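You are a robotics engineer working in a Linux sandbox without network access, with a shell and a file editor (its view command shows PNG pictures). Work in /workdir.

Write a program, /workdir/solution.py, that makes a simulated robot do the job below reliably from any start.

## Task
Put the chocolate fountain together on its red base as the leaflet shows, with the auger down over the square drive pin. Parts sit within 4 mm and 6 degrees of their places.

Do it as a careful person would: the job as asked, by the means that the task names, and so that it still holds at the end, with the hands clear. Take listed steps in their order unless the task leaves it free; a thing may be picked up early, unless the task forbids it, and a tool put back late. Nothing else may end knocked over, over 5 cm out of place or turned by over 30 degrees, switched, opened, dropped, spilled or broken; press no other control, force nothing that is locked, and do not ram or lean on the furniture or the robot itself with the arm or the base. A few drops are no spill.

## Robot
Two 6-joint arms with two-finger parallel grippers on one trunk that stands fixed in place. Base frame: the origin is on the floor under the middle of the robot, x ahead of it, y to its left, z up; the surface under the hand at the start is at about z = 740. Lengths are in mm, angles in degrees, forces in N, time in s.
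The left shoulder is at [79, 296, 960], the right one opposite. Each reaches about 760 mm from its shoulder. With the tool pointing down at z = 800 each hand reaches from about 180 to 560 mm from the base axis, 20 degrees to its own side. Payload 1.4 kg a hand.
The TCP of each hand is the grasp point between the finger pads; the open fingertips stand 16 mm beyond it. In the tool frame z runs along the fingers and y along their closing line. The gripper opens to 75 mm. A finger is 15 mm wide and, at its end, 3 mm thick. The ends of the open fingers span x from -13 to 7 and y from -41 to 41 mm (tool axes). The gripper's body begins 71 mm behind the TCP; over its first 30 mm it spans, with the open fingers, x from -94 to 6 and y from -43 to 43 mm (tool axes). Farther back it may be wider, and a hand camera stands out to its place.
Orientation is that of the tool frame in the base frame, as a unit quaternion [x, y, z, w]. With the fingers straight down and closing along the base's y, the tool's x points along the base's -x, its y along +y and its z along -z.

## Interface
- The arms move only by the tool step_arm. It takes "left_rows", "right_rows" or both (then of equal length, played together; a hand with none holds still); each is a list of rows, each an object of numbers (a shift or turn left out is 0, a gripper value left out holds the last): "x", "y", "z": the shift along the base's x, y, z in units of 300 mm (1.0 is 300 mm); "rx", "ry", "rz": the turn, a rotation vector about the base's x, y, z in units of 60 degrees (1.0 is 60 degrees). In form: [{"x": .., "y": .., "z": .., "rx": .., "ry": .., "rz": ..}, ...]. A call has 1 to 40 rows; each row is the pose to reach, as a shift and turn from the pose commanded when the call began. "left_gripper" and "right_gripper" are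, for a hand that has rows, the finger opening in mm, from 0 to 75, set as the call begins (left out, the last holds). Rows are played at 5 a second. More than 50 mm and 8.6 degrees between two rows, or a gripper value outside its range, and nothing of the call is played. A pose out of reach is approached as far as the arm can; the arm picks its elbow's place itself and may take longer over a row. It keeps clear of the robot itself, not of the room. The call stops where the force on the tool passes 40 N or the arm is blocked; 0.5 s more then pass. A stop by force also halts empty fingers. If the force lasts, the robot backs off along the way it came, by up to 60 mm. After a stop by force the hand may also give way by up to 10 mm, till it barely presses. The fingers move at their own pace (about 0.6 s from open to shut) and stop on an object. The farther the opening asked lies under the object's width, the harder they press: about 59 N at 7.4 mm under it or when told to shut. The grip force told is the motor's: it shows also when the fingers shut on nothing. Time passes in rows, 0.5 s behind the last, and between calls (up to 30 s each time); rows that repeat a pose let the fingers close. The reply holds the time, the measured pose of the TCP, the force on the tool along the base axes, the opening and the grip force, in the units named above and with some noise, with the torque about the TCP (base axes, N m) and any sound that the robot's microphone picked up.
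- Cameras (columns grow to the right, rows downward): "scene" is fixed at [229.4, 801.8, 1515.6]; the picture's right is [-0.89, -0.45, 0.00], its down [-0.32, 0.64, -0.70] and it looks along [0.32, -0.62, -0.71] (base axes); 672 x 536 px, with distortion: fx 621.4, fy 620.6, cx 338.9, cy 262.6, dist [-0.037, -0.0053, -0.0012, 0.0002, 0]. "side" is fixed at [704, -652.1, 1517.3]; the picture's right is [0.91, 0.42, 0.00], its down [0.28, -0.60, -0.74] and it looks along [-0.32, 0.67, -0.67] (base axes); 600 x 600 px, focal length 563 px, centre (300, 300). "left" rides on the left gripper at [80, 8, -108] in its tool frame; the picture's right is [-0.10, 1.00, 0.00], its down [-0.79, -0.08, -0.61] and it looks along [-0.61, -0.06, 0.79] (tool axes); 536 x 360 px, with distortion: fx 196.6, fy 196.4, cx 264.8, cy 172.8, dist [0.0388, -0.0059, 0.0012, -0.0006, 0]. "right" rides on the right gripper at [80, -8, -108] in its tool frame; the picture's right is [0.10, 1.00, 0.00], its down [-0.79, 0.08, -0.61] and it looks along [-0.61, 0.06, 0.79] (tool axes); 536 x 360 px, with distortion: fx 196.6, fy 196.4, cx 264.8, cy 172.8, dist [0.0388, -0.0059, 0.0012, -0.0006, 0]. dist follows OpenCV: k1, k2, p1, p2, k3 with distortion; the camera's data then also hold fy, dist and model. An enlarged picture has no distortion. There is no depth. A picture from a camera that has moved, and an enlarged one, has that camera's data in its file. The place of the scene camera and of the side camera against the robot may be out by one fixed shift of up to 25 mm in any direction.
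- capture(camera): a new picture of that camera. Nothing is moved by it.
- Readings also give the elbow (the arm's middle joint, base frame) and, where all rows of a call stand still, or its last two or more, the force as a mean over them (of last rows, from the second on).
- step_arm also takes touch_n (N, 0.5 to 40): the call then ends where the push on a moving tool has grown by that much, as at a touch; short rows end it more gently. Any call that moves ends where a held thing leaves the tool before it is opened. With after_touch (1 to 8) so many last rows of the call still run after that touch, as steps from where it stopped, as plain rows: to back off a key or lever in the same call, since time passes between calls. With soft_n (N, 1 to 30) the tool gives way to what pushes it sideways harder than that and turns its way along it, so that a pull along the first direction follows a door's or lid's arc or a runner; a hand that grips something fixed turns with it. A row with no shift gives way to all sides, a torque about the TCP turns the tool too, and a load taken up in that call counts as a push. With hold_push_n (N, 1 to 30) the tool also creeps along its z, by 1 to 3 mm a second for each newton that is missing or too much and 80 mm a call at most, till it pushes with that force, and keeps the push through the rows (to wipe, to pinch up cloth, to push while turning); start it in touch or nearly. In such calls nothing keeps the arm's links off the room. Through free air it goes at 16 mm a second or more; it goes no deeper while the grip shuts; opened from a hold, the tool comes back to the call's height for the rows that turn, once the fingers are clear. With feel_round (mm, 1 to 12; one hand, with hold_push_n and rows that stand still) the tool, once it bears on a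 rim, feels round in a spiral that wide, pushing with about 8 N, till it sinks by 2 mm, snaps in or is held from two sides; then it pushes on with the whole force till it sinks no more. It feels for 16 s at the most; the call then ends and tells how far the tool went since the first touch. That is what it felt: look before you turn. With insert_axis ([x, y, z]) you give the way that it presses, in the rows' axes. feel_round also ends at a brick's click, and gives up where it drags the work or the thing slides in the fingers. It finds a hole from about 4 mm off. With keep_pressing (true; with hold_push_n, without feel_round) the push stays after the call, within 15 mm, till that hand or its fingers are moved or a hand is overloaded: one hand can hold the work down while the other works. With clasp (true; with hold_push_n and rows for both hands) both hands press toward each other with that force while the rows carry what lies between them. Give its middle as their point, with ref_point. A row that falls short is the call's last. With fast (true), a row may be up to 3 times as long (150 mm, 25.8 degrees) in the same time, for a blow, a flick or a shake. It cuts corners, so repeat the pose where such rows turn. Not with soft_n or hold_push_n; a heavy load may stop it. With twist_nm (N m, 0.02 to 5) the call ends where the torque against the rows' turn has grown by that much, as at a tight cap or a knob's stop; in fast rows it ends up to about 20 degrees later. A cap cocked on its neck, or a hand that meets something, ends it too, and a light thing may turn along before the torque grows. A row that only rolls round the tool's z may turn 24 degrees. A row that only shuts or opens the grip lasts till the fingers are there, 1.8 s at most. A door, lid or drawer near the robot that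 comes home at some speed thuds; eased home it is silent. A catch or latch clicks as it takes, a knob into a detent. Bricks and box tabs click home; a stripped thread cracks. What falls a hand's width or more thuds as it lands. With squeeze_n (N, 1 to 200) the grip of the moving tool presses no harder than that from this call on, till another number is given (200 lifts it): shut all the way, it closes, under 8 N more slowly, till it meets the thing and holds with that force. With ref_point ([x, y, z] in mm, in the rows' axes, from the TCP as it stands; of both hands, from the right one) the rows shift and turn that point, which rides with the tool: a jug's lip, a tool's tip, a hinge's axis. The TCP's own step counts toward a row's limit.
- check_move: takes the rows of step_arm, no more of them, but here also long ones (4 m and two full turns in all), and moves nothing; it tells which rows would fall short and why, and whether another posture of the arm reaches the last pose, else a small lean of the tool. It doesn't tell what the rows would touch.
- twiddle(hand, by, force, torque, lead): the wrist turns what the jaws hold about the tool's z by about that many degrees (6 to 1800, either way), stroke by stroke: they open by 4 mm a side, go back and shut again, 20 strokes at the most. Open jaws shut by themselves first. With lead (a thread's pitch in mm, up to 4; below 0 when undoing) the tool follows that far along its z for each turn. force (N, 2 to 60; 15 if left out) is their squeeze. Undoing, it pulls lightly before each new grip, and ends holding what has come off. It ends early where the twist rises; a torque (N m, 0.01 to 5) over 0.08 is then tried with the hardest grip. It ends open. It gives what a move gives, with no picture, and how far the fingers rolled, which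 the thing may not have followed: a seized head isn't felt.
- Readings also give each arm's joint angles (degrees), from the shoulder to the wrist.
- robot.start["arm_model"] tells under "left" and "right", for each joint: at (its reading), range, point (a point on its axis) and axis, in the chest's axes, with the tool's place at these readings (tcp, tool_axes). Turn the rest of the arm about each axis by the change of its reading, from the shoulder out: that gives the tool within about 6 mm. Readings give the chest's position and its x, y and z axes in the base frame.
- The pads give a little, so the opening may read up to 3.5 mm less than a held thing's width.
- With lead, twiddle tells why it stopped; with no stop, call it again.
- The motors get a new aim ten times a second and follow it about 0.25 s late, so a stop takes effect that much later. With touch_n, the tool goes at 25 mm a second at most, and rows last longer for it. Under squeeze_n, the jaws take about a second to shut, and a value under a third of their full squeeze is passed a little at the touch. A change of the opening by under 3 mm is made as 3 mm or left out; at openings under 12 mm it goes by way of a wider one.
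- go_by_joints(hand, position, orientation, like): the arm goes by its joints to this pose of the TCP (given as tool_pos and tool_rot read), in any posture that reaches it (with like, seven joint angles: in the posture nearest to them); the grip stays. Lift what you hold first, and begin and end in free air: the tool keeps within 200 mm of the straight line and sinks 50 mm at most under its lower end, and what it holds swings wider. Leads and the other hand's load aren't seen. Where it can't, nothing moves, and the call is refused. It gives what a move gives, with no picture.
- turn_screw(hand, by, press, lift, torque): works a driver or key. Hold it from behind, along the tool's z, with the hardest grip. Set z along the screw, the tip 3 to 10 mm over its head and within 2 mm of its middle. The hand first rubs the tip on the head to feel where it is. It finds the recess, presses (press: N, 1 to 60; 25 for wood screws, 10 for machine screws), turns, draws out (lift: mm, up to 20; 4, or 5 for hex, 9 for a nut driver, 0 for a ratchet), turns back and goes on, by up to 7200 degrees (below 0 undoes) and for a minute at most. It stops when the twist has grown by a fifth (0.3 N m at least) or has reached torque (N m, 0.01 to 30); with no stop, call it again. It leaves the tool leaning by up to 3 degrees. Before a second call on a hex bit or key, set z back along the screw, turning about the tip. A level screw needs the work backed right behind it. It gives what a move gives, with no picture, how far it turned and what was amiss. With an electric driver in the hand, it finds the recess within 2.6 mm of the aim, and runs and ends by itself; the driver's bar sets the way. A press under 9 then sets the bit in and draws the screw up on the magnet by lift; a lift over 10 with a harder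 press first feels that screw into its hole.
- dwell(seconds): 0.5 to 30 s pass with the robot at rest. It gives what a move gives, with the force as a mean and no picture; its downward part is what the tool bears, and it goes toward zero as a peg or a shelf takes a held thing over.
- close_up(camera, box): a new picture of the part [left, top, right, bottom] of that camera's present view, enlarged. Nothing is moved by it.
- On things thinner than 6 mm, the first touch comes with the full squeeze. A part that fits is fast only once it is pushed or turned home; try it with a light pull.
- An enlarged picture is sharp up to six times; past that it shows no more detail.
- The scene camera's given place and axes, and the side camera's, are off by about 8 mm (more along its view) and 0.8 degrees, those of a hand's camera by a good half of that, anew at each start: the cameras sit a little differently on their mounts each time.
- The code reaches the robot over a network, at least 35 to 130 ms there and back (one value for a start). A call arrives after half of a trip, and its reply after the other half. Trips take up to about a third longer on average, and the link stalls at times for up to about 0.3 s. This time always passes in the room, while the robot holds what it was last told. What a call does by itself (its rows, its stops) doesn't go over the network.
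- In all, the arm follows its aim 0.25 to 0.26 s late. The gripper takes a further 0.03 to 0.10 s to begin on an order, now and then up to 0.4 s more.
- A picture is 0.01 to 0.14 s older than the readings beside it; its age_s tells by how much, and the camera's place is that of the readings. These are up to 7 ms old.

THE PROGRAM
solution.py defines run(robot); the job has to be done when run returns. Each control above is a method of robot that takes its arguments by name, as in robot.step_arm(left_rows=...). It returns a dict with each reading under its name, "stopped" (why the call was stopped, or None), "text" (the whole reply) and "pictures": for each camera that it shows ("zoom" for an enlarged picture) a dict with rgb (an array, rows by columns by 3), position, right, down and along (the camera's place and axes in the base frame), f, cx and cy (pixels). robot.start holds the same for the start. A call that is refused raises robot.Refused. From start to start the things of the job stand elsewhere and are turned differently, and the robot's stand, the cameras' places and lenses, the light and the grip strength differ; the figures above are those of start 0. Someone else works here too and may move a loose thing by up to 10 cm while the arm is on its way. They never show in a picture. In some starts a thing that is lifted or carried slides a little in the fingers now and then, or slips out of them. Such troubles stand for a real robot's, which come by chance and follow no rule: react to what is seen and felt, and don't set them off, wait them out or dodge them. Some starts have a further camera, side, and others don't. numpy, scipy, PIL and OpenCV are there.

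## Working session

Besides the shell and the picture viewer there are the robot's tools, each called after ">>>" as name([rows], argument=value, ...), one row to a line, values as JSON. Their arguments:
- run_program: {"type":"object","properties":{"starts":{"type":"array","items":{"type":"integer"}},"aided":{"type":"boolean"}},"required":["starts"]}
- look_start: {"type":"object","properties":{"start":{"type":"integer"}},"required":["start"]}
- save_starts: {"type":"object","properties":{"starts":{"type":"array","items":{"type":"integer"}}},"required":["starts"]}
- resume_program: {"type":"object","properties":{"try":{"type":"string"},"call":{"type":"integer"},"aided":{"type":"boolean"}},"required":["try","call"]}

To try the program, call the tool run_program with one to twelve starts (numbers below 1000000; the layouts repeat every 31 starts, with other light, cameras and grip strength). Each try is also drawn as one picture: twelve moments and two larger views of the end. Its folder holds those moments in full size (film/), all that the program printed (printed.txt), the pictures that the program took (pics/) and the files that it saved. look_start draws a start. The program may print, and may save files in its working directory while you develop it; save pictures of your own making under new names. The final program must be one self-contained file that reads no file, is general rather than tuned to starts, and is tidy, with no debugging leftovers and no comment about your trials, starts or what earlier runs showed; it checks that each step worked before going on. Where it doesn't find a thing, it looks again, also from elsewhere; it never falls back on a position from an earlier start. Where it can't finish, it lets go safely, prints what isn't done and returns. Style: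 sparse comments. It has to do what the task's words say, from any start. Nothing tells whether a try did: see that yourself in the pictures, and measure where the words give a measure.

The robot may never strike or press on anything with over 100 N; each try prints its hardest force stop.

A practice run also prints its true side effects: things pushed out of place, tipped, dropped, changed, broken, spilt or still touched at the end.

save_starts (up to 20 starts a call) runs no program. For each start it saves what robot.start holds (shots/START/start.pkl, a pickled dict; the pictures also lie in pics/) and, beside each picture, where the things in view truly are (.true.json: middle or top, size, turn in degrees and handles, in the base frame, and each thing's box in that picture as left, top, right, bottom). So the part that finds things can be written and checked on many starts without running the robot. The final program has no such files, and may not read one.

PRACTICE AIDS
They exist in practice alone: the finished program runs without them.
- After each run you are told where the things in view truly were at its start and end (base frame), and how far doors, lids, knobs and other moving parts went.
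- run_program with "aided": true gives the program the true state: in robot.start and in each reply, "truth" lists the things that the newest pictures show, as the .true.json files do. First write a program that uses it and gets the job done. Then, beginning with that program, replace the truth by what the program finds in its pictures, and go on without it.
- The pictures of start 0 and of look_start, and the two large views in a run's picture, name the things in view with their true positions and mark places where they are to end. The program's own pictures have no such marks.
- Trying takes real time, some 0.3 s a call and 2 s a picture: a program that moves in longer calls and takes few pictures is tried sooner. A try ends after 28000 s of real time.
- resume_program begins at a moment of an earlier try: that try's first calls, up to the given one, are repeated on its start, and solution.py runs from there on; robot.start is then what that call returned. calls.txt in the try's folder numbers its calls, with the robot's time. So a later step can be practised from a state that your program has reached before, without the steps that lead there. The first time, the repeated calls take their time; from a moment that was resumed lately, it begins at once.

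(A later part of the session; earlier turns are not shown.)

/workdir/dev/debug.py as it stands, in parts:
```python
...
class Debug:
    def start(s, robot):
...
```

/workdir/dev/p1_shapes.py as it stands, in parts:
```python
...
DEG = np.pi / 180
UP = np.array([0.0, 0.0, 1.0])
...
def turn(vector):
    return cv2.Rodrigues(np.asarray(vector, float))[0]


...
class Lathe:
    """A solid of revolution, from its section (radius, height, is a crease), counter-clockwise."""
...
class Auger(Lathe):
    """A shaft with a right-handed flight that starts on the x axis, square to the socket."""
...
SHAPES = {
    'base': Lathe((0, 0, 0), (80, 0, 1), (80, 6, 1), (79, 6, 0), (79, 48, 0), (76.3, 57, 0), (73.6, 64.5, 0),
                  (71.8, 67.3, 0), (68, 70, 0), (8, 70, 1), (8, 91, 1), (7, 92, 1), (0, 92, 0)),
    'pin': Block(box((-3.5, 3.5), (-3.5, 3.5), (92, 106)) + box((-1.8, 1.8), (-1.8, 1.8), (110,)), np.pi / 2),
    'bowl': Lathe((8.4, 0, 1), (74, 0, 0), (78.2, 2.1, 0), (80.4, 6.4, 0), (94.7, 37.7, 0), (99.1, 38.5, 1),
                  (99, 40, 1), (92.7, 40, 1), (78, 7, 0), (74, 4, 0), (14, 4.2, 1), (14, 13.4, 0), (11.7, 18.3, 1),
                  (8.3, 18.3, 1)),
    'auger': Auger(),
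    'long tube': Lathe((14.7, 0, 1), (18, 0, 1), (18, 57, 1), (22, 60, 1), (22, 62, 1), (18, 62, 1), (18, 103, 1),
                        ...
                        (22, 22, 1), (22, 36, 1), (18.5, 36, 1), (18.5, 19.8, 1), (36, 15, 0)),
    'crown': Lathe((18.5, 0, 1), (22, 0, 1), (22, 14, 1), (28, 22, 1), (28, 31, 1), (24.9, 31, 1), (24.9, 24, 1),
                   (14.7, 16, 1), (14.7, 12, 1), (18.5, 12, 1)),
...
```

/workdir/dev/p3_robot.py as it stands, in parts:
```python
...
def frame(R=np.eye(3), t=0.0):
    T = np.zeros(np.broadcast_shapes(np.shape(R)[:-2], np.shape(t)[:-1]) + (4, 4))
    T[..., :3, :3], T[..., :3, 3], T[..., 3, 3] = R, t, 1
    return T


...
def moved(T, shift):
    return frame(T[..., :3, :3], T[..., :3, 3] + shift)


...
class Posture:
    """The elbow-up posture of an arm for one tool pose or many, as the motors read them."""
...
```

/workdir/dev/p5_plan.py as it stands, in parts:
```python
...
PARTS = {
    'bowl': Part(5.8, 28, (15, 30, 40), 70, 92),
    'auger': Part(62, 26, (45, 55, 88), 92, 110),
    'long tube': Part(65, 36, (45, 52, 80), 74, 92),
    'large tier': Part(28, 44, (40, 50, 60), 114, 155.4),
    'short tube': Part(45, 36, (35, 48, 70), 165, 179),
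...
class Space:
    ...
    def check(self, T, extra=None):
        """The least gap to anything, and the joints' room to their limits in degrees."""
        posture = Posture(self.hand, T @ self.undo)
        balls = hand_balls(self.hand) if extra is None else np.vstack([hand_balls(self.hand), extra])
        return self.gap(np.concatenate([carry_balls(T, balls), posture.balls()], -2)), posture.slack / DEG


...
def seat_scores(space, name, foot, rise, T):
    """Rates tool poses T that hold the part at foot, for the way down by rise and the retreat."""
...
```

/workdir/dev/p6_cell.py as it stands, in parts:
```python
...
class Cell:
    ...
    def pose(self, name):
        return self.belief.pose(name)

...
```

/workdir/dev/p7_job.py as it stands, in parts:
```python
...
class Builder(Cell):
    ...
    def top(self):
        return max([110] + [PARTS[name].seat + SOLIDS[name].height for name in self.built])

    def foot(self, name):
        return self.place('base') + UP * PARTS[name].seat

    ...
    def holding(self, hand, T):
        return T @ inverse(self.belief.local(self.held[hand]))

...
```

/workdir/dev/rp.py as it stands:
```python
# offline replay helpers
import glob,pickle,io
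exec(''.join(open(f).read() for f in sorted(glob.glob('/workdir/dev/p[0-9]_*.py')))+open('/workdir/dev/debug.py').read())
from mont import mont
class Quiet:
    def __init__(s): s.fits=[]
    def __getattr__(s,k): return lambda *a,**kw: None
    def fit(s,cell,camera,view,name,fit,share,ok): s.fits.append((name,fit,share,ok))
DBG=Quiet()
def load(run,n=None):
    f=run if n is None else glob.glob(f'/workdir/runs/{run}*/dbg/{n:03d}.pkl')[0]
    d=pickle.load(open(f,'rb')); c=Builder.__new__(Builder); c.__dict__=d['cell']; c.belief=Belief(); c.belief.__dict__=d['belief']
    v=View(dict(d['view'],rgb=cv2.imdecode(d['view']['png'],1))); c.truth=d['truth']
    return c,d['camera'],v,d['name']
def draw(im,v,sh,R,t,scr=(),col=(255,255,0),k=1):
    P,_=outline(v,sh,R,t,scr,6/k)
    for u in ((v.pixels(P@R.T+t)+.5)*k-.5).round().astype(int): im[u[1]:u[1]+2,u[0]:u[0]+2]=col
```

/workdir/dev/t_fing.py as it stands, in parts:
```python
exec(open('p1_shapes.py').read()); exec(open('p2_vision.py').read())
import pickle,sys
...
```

```bash
cd /workdir/dev; python3 - <<'E'
s=open('p1_shapes.py').read()
a=s.index("    'base': Lathe("); b=s.index("    'pin': Block")
s=s[:a]+"""    'base': Lathe((0, 0, 0), (79.8, 0, 1), (80, 6.3, 1), (78.9, 6.3, 0), (78.9, 48.2, 0), (75.9, 57, 0), (73.1, 64.5, 0),
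                  (71.3, 67.1, 0), (68, 69.5, 0), (8, 69.5, 1), (8, 90.8, 1), (6.8, 91.9, 1), (0, 91.9, 0)),
"""+s[b:]
a=s.index("    'bowl': Lathe("); b=s.index("    'auger': Auger(),")
s=s[:a]+"""    'bowl': Lathe((8.4, 0, 1), (73, 0, 0), (76.9, 1, 0), (80.2, 5.5, 0), (96.7, 37.6, 0), (100.85, 38.45, 1),
                  (100.9, 40, 1), (94.3, 40, 1), (79, 7, 0), (75, 4, 0), (14.1, 4, 1), (14.1, 14.6, 0), (12, 18, 1),
                  (8.4, 18, 1)),
"""+s[b:]
s=s.replace("(22, 14, 1), (28, 22, 1), (28, 31, 1)","(22, 14, 0), (28, 22, 0), (28, 31, 1)")
open('p1_shapes.py','w').write(s)
E
cat > z7.py <<'E'
exec(open('rp.py').read())
c,cam,v,_=load('010_start19',114); hand='left'; name='short tube'; part=PARTS[name]
space=c.space(hand); rise=c.top()-part.seat
spins=np.arange(0,360,5)*DEG; seats=c.pose('pin')@frame(Rotation.from_rotvec(spins[:,None]*UP).as_matrix(),UP*part.seat)
spin=spins[seat_scores(space,name,c.foot(name),rise+35,c.holding(hand,seats)).argmax()]
goal=c.holding(hand,c.pose('pin')@frame(turn(UP*spin),UP*(part.seat+rise+35))); start=c.pose(hand); ex=c.load(hand)
print(space.check(np.array([start,goal]),ex), start[:3,3],goal[:3,3], Posture(hand,start@space.undo).angles/DEG)
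P=np.array([moved(start,UP*z) for z in range(0,300,25)]); print(*space.check(P,ex),sep='\n')
E
python3 z7.py
```

```text
(array([16.9, 38.2]), array([11.3, 62.3])) [708.2 224.3 827.9] [ 514.8  274.5 1073.5] [-12.8  68.8  45.3  19.8  34.6  26.6]
[16.9  8.  16.9 36.4 59.1 64.9 64.2 64.2 64.2 63.5 63.5 63.5]
[ 11.3   8.6   4.4  -2.2 -20.2 -20.2 -20.2 -20.2 -20.2 -20.2 -20.2 -20.2]
```

```bash
cd /workdir; ls; ls dev; wc -l dev/p*.py dev/debug.py; df -h . | tail -1; nproc
```

```text
dev
lay.py
pics
runs
shots
solution.py
start0
v
ba.py
build.py
core0.py
debug.py
dv.py
e1.py
e2.py
err_005_start0.pkl
err_005_start12.pkl
f1.py
fake.py
m1.py
m2.py
m3.py
m4.py
m4b.py
m5.py
mont.py
p1_shapes.py
p2_vision.py
p3_robot.py
p4_belief.py
p5_plan.py
p6_cell.py
p7_job.py
poses0.pkl
prof0.py
rp.py
t.py
t_err.py
t_fing.py
t_kf.py
t_plan.py
t_scan.py
x_base.py
z1.py
z2.py
z3.py
z4.py
z5.py
z6.py
z7.py
  237 dev/p1_shapes.py
  254 dev/p2_vision.py
  131 dev/p3_robot.py
   90 dev/p4_belief.py
  171 dev/p5_plan.py
  325 dev/p6_cell.py
  184 dev/p7_job.py
   11 dev/prof0.py
   61 dev/debug.py
 1464 total
/dev/vda        252G  2.9G   79G   4% /
2
```

```bash
cd /workdir/dev; cat build.py; cat p1_shapes.py; cat p2_vision.py
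```

```text
import sys,glob,re
src=''.join(open(f).read() for f in sorted(glob.glob('/workdir/dev/p[0-9]_*.py')))
if 'final' in sys.argv: src=''.join(l for l in src.splitlines(True) if not l.rstrip().endswith('#D'))
else: src+=open('/workdir/dev/debug.py').read()
compile(src,'solution.py','exec'); open('/workdir/solution.py','w').write(src); print(src.count('\n'),'lines')
"""Builds the chocolate fountain in the leaflet's order.

Outlines of the known parts are fitted to the cameras' pictures. One Kalman filter joins the fits: it holds the
places of the parts and the errors of the arms and cameras. Lengths are in mm, angles in radians.
"""
import copy
import functools
import itertools
from collections import namedtuple

import cv2
import numpy as np
from scipy.spatial import ConvexHull, cKDTree
from scipy.spatial.distance import cdist
from scipy.spatial.transform import Rotation

DEG = np.pi / 180
UP = np.array([0.0, 0.0, 1.0])
TABLE_Z = 740.0


def turn(vector):
    return cv2.Rodrigues(np.asarray(vector, float))[0]


def turn_vector(R):
    return Rotation.from_matrix(R).as_rotvec()


def length(v):
    return np.linalg.norm(v, axis=-1)


def unit(v):
    return v / np.maximum(length(v), 1e-12)[..., None]


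def skew(v):
    return np.array([[0, -v[2], v[1]], [v[2], 0, -v[0]], [-v[1], v[0], 0]])


def wrap(angle, period=2 * np.pi):
    return (angle + period / 2) % period - period / 2


def righting(axis, goal=UP):
    """The least turn that takes axis to goal, as a rotation vector."""
    normal = np.cross(axis, goal)
    return unit(normal) * np.arctan2(length(normal), axis @ goal)


# ---------------------------------------------------------------- shapes

class Lathe:
    """A solid of revolution, from its section (radius, height, is a crease), counter-clockwise."""
    period = 0.0

    def __init__(self, *section):
        section = np.array(section, float)
        self.line, self.crease = section[:, :2], section[:, 2] > 0
        self.run = np.roll(self.line, -1, 0) - self.line
        self.normal = unit(self.run[:, ::-1] * [1, -1])
        self.radius, self.height = self.line.max(0)
        self.middle = UP * self.height / 2
        self.size = np.hypot(self.radius, self.height / 2)
        air = cv2.fillPoly(np.ones((300, 180), np.uint8), [np.int32(np.round(self.line + [0, 70]))], 0)
        self.gaps = cv2.distanceTransform(air, cv2.DIST_L2, cv2.DIST_MASK_PRECISE)

    def distance(self, points):
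        r, z = np.hypot(points[..., 0], points[..., 1]) + 0.5, points[..., 2] + 70.5
        return self.gaps[np.clip(z, 0, 299).astype(int), np.minimum(r, 179).astype(int)]

    def balls(self):
        """Small balls strewn over the surface."""
        heights = np.linspace(0, self.height, 2 + int(self.height / 20))
        section = [(np.flatnonzero(self.gaps[int(z) + 70] == 0).max(), z) for z in heights]
        a = np.linspace(0, 2 * np.pi, 8 + int(self.radius / 6), endpoint=False)
        return np.array([(r * np.cos(b), r * np.sin(b), z, 2) for r, z in section for b in a])

    def candidates(self, eye, step):
        away, bearing = max(np.hypot(*eye[:2]), 1e-6), np.arctan2(eye[1], eye[0])
        found = []
        for i, (r, z) in enumerate(self.line):
            if r > 0:
                count = max(8, int(2 * np.pi * r / step))
                a = (np.arange(count) + 0.5) * 2 * np.pi / count
                pair = self.normal[[i, i - 1]]
                if not self.crease[i]:
                    facing = pair[:, :1] * (away * np.cos(a) - r) + pair[:, 1:] * (eye[2] - z)
                    a = a[facing[0] * facing[1] < 0]
                c, s, n = np.cos(a + bearing), np.sin(a + bearing), unit(pair.sum(0))
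                found.append(np.array([r * c, r * s, z + 0 * c, -s, c, 0 * c, n[0] * c, n[0] * s, n[1] + 0 * c]).T)
            nr, nz = self.normal[i]
            graze = (r - nz * (eye[2] - z) / nr) / away if nr > 0.05 else 1
            if abs(graze) < 1:
                count = max(1, int(length(self.run[i]) / step))
                rz = self.line[i] + (np.arange(count)[:, None] + 0.5) / count * self.run[i]
                for a in bearing + np.arccos(graze) * np.array([1, -1]):
                    spoke = np.array([[np.cos(a), np.sin(a), 0], UP])
                    rest = np.r_[unit(self.run[i]) @ spoke, self.normal[i] @ spoke]
                    found.append(np.hstack([rz @ spoke, np.tile(rest, (count, 1))]))
        return np.vstack(found)

    def edges(self, eye, step):
        """Points and tangents of the creases and outlines that are seen from eye."""
        found = self.candidates(eye, step)
        found = found[~self.hides(found[:, :3] + 0.25 * found[:, 6:], eye)]
        return found[:, :3], found[:, 3:6]

    def hides(self, points, eye):
        ray, far = unit(eye - points), length(eye - points)[:, None]
        rise = np.where(np.abs(self.run[:, 1]) < 0.01, 0.01, self.run[:, 1])
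        slope = self.run[:, 0] / rise
        r0, r1 = self.line[:, 0] + slope * (points[:, 2:] - self.line[:, 1]), slope * ray[:, 2:]
        a = (ray[:, :2] ** 2).sum(1, keepdims=True) - r1 ** 2
        b = (points[:, :2] * ray[:, :2]).sum(1, keepdims=True) - r0 * r1
        square = b * b - a * ((points[:, :2] ** 2).sum(1, keepdims=True) - r0 ** 2)
        root, a = np.sqrt(np.maximum(square, 0)), np.where(np.abs(a) < 1e-12, 1e-12, a)
        hit = np.zeros(len(points), bool)
        for t in ((-b - root) / a, (-b + root) / a):
            along = (points[:, 2:] + t * ray[:, 2:] - self.line[:, 1]) / rise
            hit |= ((square > 0) & (t > 0.05) & (t < far) & (along >= 0) & (along <= 1)).any(1)
        return hit


class Auger(Lathe):
    """A shaft with a right-handed flight that starts on the x axis, square to the socket."""
    period = 2 * np.pi
    PITCH, FIRST, LAST = 28.0, 26.0, 138.0

    def __init__(self):
        super().__init__((0, 0, 0), (8.5, 0, 1), (8.5, 21, 1), (5, 24, 0), (5, 142, 0), (3, 146, 1), (0, 146, 0))
        self.radius = 13.2

    def flight(self, z):
        return np.interp(z, [124, self.LAST], [self.radius, 6.5])

    def candidates(self, eye, step):
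        z = np.arange(self.FIRST, self.LAST, step * self.PITCH / 88)
        a = 2 * np.pi * (z - self.FIRST) / self.PITCH
        spoke = np.c_[np.cos(a), np.sin(a), 0 * a]
        rim = spoke * self.flight(z)[:, None] + z[:, None] * UP
        tangent = unit(np.gradient(rim, axis=0))
        flights = [np.hstack([rim + side * UP, tangent, spoke + side * UP]) for side in (1, -1)]
        return np.vstack([super().candidates(eye, step)] + flights)

    def hides(self, points, eye):
        ray = unit(eye - points)
        near = np.maximum(-(points[:, :2] * ray[:, :2]).sum(1) / np.maximum(1 - ray[:, 2] ** 2, 1e-3) - 22, 0)
        path = points[:, None] + ray[:, None] * (near[:, None] + np.arange(0.4, 44, 0.8))[..., None]
        x, y, z = np.moveaxis(path, -1, 0)
        over = wrap(z - self.FIRST - np.arctan2(y, x) * self.PITCH / (2 * np.pi), self.PITCH)
        inside = (np.abs(over) < 1) & (np.hypot(x, y) < self.flight(z - over)) & (z > self.FIRST) & (z < self.LAST)
        return super().hides(points, eye) | inside.any(1)


class Block:
    """A convex solid, from its corners."""

    def __init__(self, corners, period=2 * np.pi):
        self.corners, self.period = np.array(corners, float), period
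        hull = ConvexHull(self.corners)
        self.planes = hull.equations
        self.middle = self.corners.mean(0)
        self.size = length(self.corners - self.middle).max()
        self.creases = [(np.delete(face, k), [i, j]) for i, face in enumerate(hull.simplices)
                        for k, j in enumerate(hull.neighbors[i])
                        if i < j and self.planes[i, :3] @ self.planes[j, :3] < 0.99]

    def distance(self, points):
        return (points @ self.planes[:, :3].T + self.planes[:, 3]).max(-1)

    def edges(self, eye, step):
        facing = self.planes @ np.r_[eye, 1] > 0
        return strokes([self.corners[ends] for ends, faces in self.creases if facing[faces].any()], step)

    def hides(self, points, eye):
        start, end = points @ self.planes[:, :3].T + self.planes[:, 3], self.planes @ np.r_[eye, 1]
        cross = start / np.where(np.abs(start - end) < 1e-9, 1e-9, start - end)
        enter, leave = np.where(start > end, cross, 0).max(1), np.where(start <= end, cross, 1).min(1)
        return np.maximum(enter, 0) < np.minimum(leave, 1)


class Wire:
    """Bare line segments."""
    period = 2 * np.pi

    def __init__(self, segments):
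        self.segments = np.array(segments, float)
        self.middle = self.segments.mean((0, 1))
        self.size = length(self.segments - self.middle).max()

    def edges(self, eye, step):
        return strokes(self.segments, step)


def strokes(segments, step):
    points, tangents = [np.zeros((0, 3))], [np.zeros((0, 3))]
    for a, b in segments:
        count = max(1, int(length(b - a) / step))
        points.append(a + (np.arange(count)[:, None] + 0.5) / count * (b - a))
        tangents.append(np.tile(unit(b - a), (count, 1)))
    return np.vstack(points), np.vstack(tangents)


def box(xs, ys, zs):
    return list(itertools.product(xs, ys, zs))


SHAPES = {
    'base': Lathe((0, 0, 0), (79.8, 0, 1), (80, 6.3, 1), (78.9, 6.3, 0), (78.9, 48.2, 0), (75.9, 57, 0), (73.1, 64.5, 0),
                  (71.3, 67.1, 0), (68, 69.5, 0), (8, 69.5, 1), (8, 90.8, 1), (6.8, 91.9, 1), (0, 91.9, 0)),
    'pin': Block(box((-3.5, 3.5), (-3.5, 3.5), (92, 106)) + box((-1.8, 1.8), (-1.8, 1.8), (110,)), np.pi / 2),
    'bowl': Lathe((8.4, 0, 1), (73, 0, 0), (76.9, 1, 0), (80.2, 5.5, 0), (96.7, 37.6, 0), (100.85, 38.45, 1),
                  (100.9, 40, 1), (94.3, 40, 1), (79, 7, 0), (75, 4, 0), (14.1, 4, 1), (14.1, 14.6, 0), (12, 18, 1),
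                  (8.4, 18, 1)),
    'auger': Auger(),
    'long tube': Lathe((14.7, 0, 1), (18, 0, 1), (18, 57, 1), (22, 60, 1), (22, 62, 1), (18, 62, 1), (18, 103, 1),
                       (16.5, 105, 1), (14.7, 105, 1)),
    'large tier': Lathe((67, 0, 0), (70, 0, 1), (65.6, 6.9, 0), (57.7, 14.7, 0), (48, 20.5, 0), (36.6, 24.4, 0),
                        (22, 26, 1), (22, 40, 1), (18.5, 40, 1), (18.5, 23.6, 1), (47, 18, 0)),
    'short tube': Lathe((18.5, 0, 1), (22, 0, 1), (22, 16, 1), (18, 18, 1), (18, 37, 1), (22, 40, 1), (22, 42, 1),
                        (18, 42, 1), (18, 74, 1), (16.5, 76, 1), (14.7, 76, 1), (14.7, 14, 1), (18.5, 14, 1)),
    'small tier': Lathe((47, 0, 0), (50, 0, 1), (47.1, 6.4, 0), (42.9, 12.2, 0), (37.4, 17.1, 0), (30.8, 20.5, 0),
                        (22, 22, 1), (22, 36, 1), (18.5, 36, 1), (18.5, 19.8, 1), (36, 15, 0)),
    'crown': Lathe((18.5, 0, 1), (22, 0, 1), (22, 14, 0), (28, 22, 0), (28, 31, 1), (24.9, 31, 1), (24.9, 24, 1),
                   (14.7, 16, 1), (14.7, 12, 1), (18.5, 12, 1)),
    'peg block': Block(box((-35, 35), (-35, 35), (0, 12)), np.pi / 2),
    'leaflet': Block(box((-96, -94), (-210, 210), (8,)) + box((55.5, 57.5), (-210, 210), (263,))),
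}
SOLIDS = {
    **SHAPES,
    'base': Lathe((0, 0, 0), (82, 0, 0), (82, 55, 0), (70, 70, 0), (8, 70, 0), (8, 110, 0), (0, 110, 0)),
    'auger': Lathe((0, 0, 0), (13.2, 0, 0), (13.2, 128, 0), (4, 146, 0), (0, 146, 0)),
    'peg block': Block(box((-35, 35), (-35, 35), (0, 12)) + box((-4, 4), (-4, 4), (30,))),
    'leaflet': Block(box((-98, 98), (-210, 210), (0,)) + box((52, 98), (-210, 210), (266,))),
}


# ---------------------------------------------------------------- pictures

class View:
    """A picture without distortion. Poses here are in its camera's frame: x right, y down, z ahead."""

    def __init__(self, picture):
        rgb = np.ascontiguousarray(picture['rgb'])
        self.f, self.centre = picture['f'], np.array([picture['cx'], picture['cy']]) - 0.5
        self.size = np.array(rgb.shape[1::-1])
        if picture.get('dist') is not None:
            lens = np.array([[self.f, 0, self.centre[0]], [0, picture['fy'], self.centre[1]], [0, 0, 1]])
            plain = np.array([[self.f, 0, self.centre[0]], [0, self.f, self.centre[1]], [0, 0, 1]])
            maps = cv2.initUndistortRectifyMap(lens, np.array(picture['dist'], float), None, plain,
                                               rgb.shape[1::-1], cv2.CV_32FC1)
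            rgb = cv2.remap(rgb, *maps, cv2.INTER_CUBIC, borderMode=cv2.BORDER_REPLICATE)
        self.rgb = rgb
        self.image = cv2.GaussianBlur(rgb.astype(np.float32), (0, 0), 0.7)
        self.grain = 1.5 * np.median(length(self.image[::3, 2::3][:, :-1] - self.image[::3, :-2:3][:, :-1])) / 3.5
        u, _, vt = np.linalg.svd(np.array([picture['right'], picture['down'], picture['along']]).T)
        self.R, self.p = u @ vt, np.array(picture['position'], float)
        self.cache = {}

    def pixels(self, points):
        return points[..., :2] / np.maximum(points[..., 2:], 1.0) * self.f + self.centre

    def shows(self, points, border=3):
        uv = self.pixels(points)
        return (points[..., 2] > 15) & (uv > border).all(-1) & (uv < self.size - 1 - border).all(-1)

    def normals(self, points, tangents):
        return unit(self.pixels(points + 0.01 * tangents) - self.pixels(points))[..., ::-1] * [1, -1]

    def redness(self, points):
        x, y = np.round(self.pixels(points[self.shows(points)])).astype(int).T
        colours = self.image[y, x] + 3
        return np.percentile((colours[:, 0] - colours[:, 2]) / colours.sum(1), 70) if len(x) else 0.0

    def responses(self, shrink):
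        """For eight directions, how much each pixel stands out as an edge across that direction."""
        if shrink not in self.cache:
            image = cv2.resize(self.image, None, fx=1 / shrink, fy=1 / shrink, interpolation=cv2.INTER_AREA)
            gx, gy = cv2.Sobel(image, -1, 1, 0) / 8, cv2.Sobel(image, -1, 0, 1) / 8
            xx, xy, yy = (gx * gx).mean(2), (gx * gy).mean(2), (gy * gy).mean(2)
            maps = []
            for a in np.arange(8) * np.pi / 8:
                c, s = float(np.cos(a)), float(np.sin(a))
                across = np.maximum(xx * c * c + 2 * xy * c * s + yy * s * s, 0)
                edge = np.maximum(np.sqrt(across) - 1.3 * np.sqrt(np.maximum(xx + yy - across, 0)), 0)
                edge = edge / (edge + np.float32(2 + self.grain))
                maps.append(cv2.GaussianBlur(edge, (0, 0), 0.8) - cv2.GaussianBlur(edge, (0, 0), 6))
            self.cache[shrink] = np.array(maps)
        return self.cache[shrink]

    def crossings(self, uv, normals, reach):
        """Offsets and strengths of the edges met along each normal."""
        steps = np.arange(-reach - 1, reach + 1.01, 0.5)
        line = 0
        for side in (-1.5, 0, 1.5):
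            at = (uv + side * normals[:, ::-1] * [1, -1])[:, None] + steps[:, None] * normals[:, None]
            line = line + cv2.remap(self.image, at.astype(np.float32), None, cv2.INTER_LINEAR,
                                    borderMode=cv2.BORDER_REPLICATE)
        slope = length(line[:, 2:] - line[:, :-2]) / (3 * np.sqrt(3))
        a, b, c = slope[:, :-2], slope[:, 1:-1], slope[:, 2:]
        peak = (b > a) & (b >= c)
        return steps[2:-2] + 0.25 * (a - c) / np.where(peak, a - 2 * b + c, -1), np.where(peak, b, 0)


def direction_bins(normals):
    return np.round(np.arctan2(normals[..., 1], normals[..., 0]) * 8 / np.pi).astype(int) % 8


def hidden(points, screens):
    """Which points (camera frame) lie behind one of the screens: (shape, R, t) or an array of balls."""
    out, ray, far = np.zeros(len(points), bool), unit(points), length(points)
    for screen in screens:
        balls = screen if isinstance(screen, np.ndarray) else \
            np.r_[screen[1] @ screen[0].middle + screen[2], screen[0].size][None]
        along = np.clip(ray @ balls[:, :3].T, 0, far[:, None])
        near = (length(along[..., None] * ray[:, None] - balls[:, :3]) < balls[:, 3]).any(1) & ~out
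        if near.any() and not isinstance(screen, np.ndarray):
            shape, R, t = screen
            near[near] = shape.hides((points[near] - t) @ R, -t @ R)
        out |= near
    return out


def outline(view, shape, R, t, screens, spacing):
    """The shape's visible edge points and tangents, in its own frame, about spacing pixels apart."""
    distance = max(length(R @ shape.middle + t), 60)
    points, tangents = shape.edges(-t @ R, spacing * distance / view.f)
    keep = view.shows(points @ R.T + t)
    keep[keep] = ~hidden(points[keep] @ R.T + t, screens)
    return points[keep], tangents[keep]


def shifted(shape, R, t, step):
    """The pose after a shift of the shape's middle and a turn about it."""
    turned = turn(step[3:]) @ R
    return turned, t + step[:3] + (R - turned) @ shape.middle


def difference(shape, R, t, R0, t0):
    return np.r_[t - t0 + (R - R0) @ shape.middle, turn_vector(R @ R0.T)]


def edge_rates(view, points, normals, middle):
    """Pixels that each edge point moves along its normal, per shift and turn about the middle."""
    pull = np.c_[normals, -(normals * points[:, :2]).sum(1) / points[:, 2]] * view.f / points[:, 2:]
    return np.c_[pull, np.cross(points - middle, pull)]


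def guesses(view, shape, R, t, spread, screens, count):
    """Searches the poses within the covariance spread. Gives the best few as (score, R, t)."""
    points, tangents = outline(view, shape, R, t, screens, 4)
    if len(points) < 12:
        return []
    middle, seen = R @ shape.middle + t, points @ R.T + t
    shrink = int(np.clip(np.ptp(view.pixels(seen), axis=0).max() / 130 + 0.5, 1, 3))
    pick = np.unique(np.linspace(0, len(points) - 1, 150).astype(int))
    points, tangents, seen = points[pick], tangents[pick], seen[pick]
    normals = view.normals(seen, tangents @ R.T)
    slide = np.array([edge_rates(view, seen, 0 * normals + axis, middle).mean(0) for axis in np.eye(2)]) / shrink
    warp = edge_rates(view, seen, normals, middle) / shrink - normals @ slide
    values, vectors = np.linalg.eigh(spread)
    root = vectors * np.sqrt(np.maximum(values, 0))
    values, axes = np.linalg.eigh(root.T @ warp.T @ warp @ root / len(warp))
    sigmas, axes = np.sqrt(np.maximum(values, 1e-9)), root @ axes
    pitch = 1.0
    while np.prod(2 * (2.6 * sigmas / pitch).astype(int) + 1.0) > 500:
        pitch *= 1.15
    reach = (2.6 * sigmas / pitch).astype(int)
    grid = np.array(list(itertools.product(*[np.arange(-n, n + 1) * pitch / s for n, s in zip(reach, sigmas)])))
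    rest = slide @ (axes * np.where(reach > 0, pitch / sigmas / 2, 1))
    play = rest @ rest.T + 2 * np.eye(2)
    wx, wy = np.minimum(3.2 * np.sqrt(np.diag(play)), 70).astype(int)
    offsets = np.stack(np.meshgrid(np.arange(-wx, wx + 1), np.arange(-wy, wy + 1)), -1)
    penalty = 0.004 * ((offsets @ np.linalg.inv(play)) * offsets).sum(-1)
    maps = np.pad(view.responses(shrink), ((0, 0), (2 * wy + 1,) * 2, (2 * wx + 1,) * 2))
    windows = np.lib.stride_tricks.sliding_window_view(maps, penalty.shape, (1, 2))
    found = []
    for u in grid[length(grid) < 3.2]:
        R1, t1 = shifted(shape, R, t, axes @ u)
        seen = points @ R1.T + t1
        x, y = np.round((view.pixels(seen) + 0.5) / shrink - 0.5).astype(int).T + [[wx + 1], [wy + 1]]
        score = windows[direction_bins(view.normals(seen, tangents @ R1.T)), np.clip(y, 0, windows.shape[1] - 1),
                        np.clip(x, 0, windows.shape[2] - 1)].mean(0) - penalty
        best = np.unravel_index(score.argmax(), score.shape)
        t1 = t1 + np.r_[offsets[best] * shrink * seen[:, 2].mean() / view.f, 0]
        found.append((score[best] - 0.004 * u @ u, R1, t1, view.pixels(points @ R1.T + t1)))
    chosen = []
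    for guess in sorted(found, key=lambda g: -g[0]):
        if all(length(guess[3] - other[3]).mean() > 2 * shrink for other in chosen):
            chosen.append(guess)
        if len(chosen) == count:
            break
    return [guess[:3] for guess in chosen]


class Fit:
    """A pose drawn onto the picture's edges, with its information and how much of the outline supports it."""

    def __init__(self, view, shape, R, t, prior, screens, widths=(5, 4, 3, 2.5, 2, 1.6, 1.2, 1, 0.8, 0.8, 0.8)):
        self.R, self.t, self.support, self.count, self.merit, self.strain = R, t, 0.0, 0, -np.inf, 0.0
        R0, t0, spread = prior
        firmness = np.linalg.inv(spread + np.diag([0.3 ** 2] * 3 + [(0.15 * DEG) ** 2] * 3))
        faint = 1.2 + 1.5 * view.grain
        for k, width in enumerate(widths):
            if k % 3 == 0:
                points, tangents = outline(view, shape, self.R, self.t, screens, 3.5)
                if len(points) < 12:
                    return
            seen = points @ self.R.T + self.t
            uv, normals = view.pixels(seen), view.normals(seen, tangents @ self.R.T)
            if k % 3 == 0:
                alone = self.apart(uv, normals)
            offsets, strengths = view.crossings(uv, normals, int(3 * width + 3))
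            clear = strengths ** 2 / (strengths ** 2 + faint ** 2)
            best = np.arange(len(uv)), (clear * strengths ** 0.5 * np.exp(-0.5 * (offsets / width) ** 2)).argmax(1)
            miss = offsets[best]
            weight = 2 * alone * clear[best] / (1 + (miss / (0.8 * width)) ** 2) ** 2
            rates = edge_rates(view, seen, normals, self.R @ shape.middle + self.t)
            self.information, pull = rates.T @ (rates * weight[:, None]), rates.T @ (weight * miss)
            away = difference(shape, self.R, self.t, R0, t0)
            step = np.linalg.solve(self.information + firmness, pull - firmness @ away)
            self.R, self.t = shifted(shape, self.R, self.t, step)
            self.pull = pull - self.information @ step
        near = [(clear * np.exp(-0.5 * ((offsets - d) / 0.7) ** 2)).max(1) for d in (0, -3.5, 3.5)]
        self.count = len(uv)
        self.support = np.average(near[0] - 0.5 * np.minimum(near[1], near[2]), weights=alone)
        self.strain = np.sqrt(away @ firmness @ away)
        self.merit = self.support * self.count / (self.count + 25) - 0.004 * self.strain ** 2

    @staticmethod
    def apart(uv, normals):
        """Low weights for edges so close together that the picture merges them."""
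        pairs = cKDTree(uv).query_pairs(3.2, output_type='ndarray')
        i, j = pairs.T
        gap = np.abs(((uv[i] - uv[j]) * unit(normals[i] + normals[j] * np.sign(
            (normals[i] * normals[j]).sum(1, keepdims=True)))).sum(1))
        weight = np.ones(len(uv))
        weight[pairs[(gap > 0.5) & (gap < 2.6)].ravel()] = 0.25
        return weight


def locate(view, shape, R, t, spread, screens, any_spin=False):
    """The best fit of the shape around the expected pose, or None."""
    priors = [(R, t, spread)]
    if any_spin and shape.period:
        count = max(6, int(shape.period / (30 * DEG)))
        spin = np.r_[0, 0, 0, R[:, 2]] * shape.period / count / 2
        priors = [(R @ turn(UP * shape.period * k / count), t, spread + np.outer(spin, spin)) for k in range(count)]
    starts = [(guess, prior) for prior in priors for guess in guesses(view, shape, *prior, screens, 4)]
    starts = sorted(starts, key=lambda s: -s[0][0])[:4 if len(priors) == 1 else 6]
    fits = [Fit(view, shape, *guess[1:], prior, screens) for guess, prior in starts
            if guess[0] > 0.6 * starts[0][0][0]]
    return max(fits, key=lambda fit: fit.merit, default=None)


def scan(view, camera, shape, xs, ys, z, screens, turns=(np.eye(3),)):
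    """Edge scores of the shape standing at each (x, y): the best over the turns, which turn, and the share seen."""
    Rc, pc = camera
    score = np.zeros((len(xs), len(ys)), np.float32)
    which, share = np.zeros(score.shape, int), score.copy()
    feet = (np.stack(np.broadcast_arrays(xs[:, None], ys, z), -1) - pc) @ Rc
    middles = feet + (turns[0] @ shape.middle) @ Rc
    visible = view.shows(middles, 0)
    visible[visible] = ~hidden(middles[visible], screens)
    cell = max(8, int(0.13 * np.median(length(feet)) / (xs[1] - xs[0])))
    for i, j in itertools.product(range(0, len(xs), cell), range(0, len(ys), cell)):
        part = np.s_[i:i + cell, j:j + cell]
        if not visible[part].any():
            continue
        foot = feet[part][visible[part]]
        t = foot.mean(0)
        scale = view.f / length(t)
        shrink = int(np.clip(scale * (xs[1] - xs[0]) / 2 + 0.5, 1, 4))
        maps, scores, shares = view.responses(shrink), [], []
        for R in turns:
            R = Rc.T @ R
            points, tangents = shape.edges(-t @ R, 2.5 * shrink / scale)
            pick = np.unique(np.linspace(0, len(points) - 1, 110).astype(int))
            points, tangents = points[pick] @ R.T, tangents[pick] @ R.T
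            seen = (foot[:, None] + points).astype(np.float32)
            x, y = (((seen[..., k] / np.maximum(seen[..., 2], 1) * view.f + float(view.centre[k]) + 0.5)
                     / shrink).astype(int) for k in range(2))
            inside = (x >= 1) & (x < maps.shape[2] - 1) & (y >= 1) & (y < maps.shape[1] - 1)
            at = (direction_bins(view.normals(points + t, tangents)) * maps.shape[1] + y) * maps.shape[2] + x
            scores.append((maps.ravel()[at * inside] * inside).sum(1) / (len(points) + 10))
            shares.append(inside.mean(1))
        score[part][visible[part]], which[part][visible[part]] = np.max(scores, 0), np.argmax(scores, 0)
        share[part][visible[part]] = shares[0]
    return score, which, share
```

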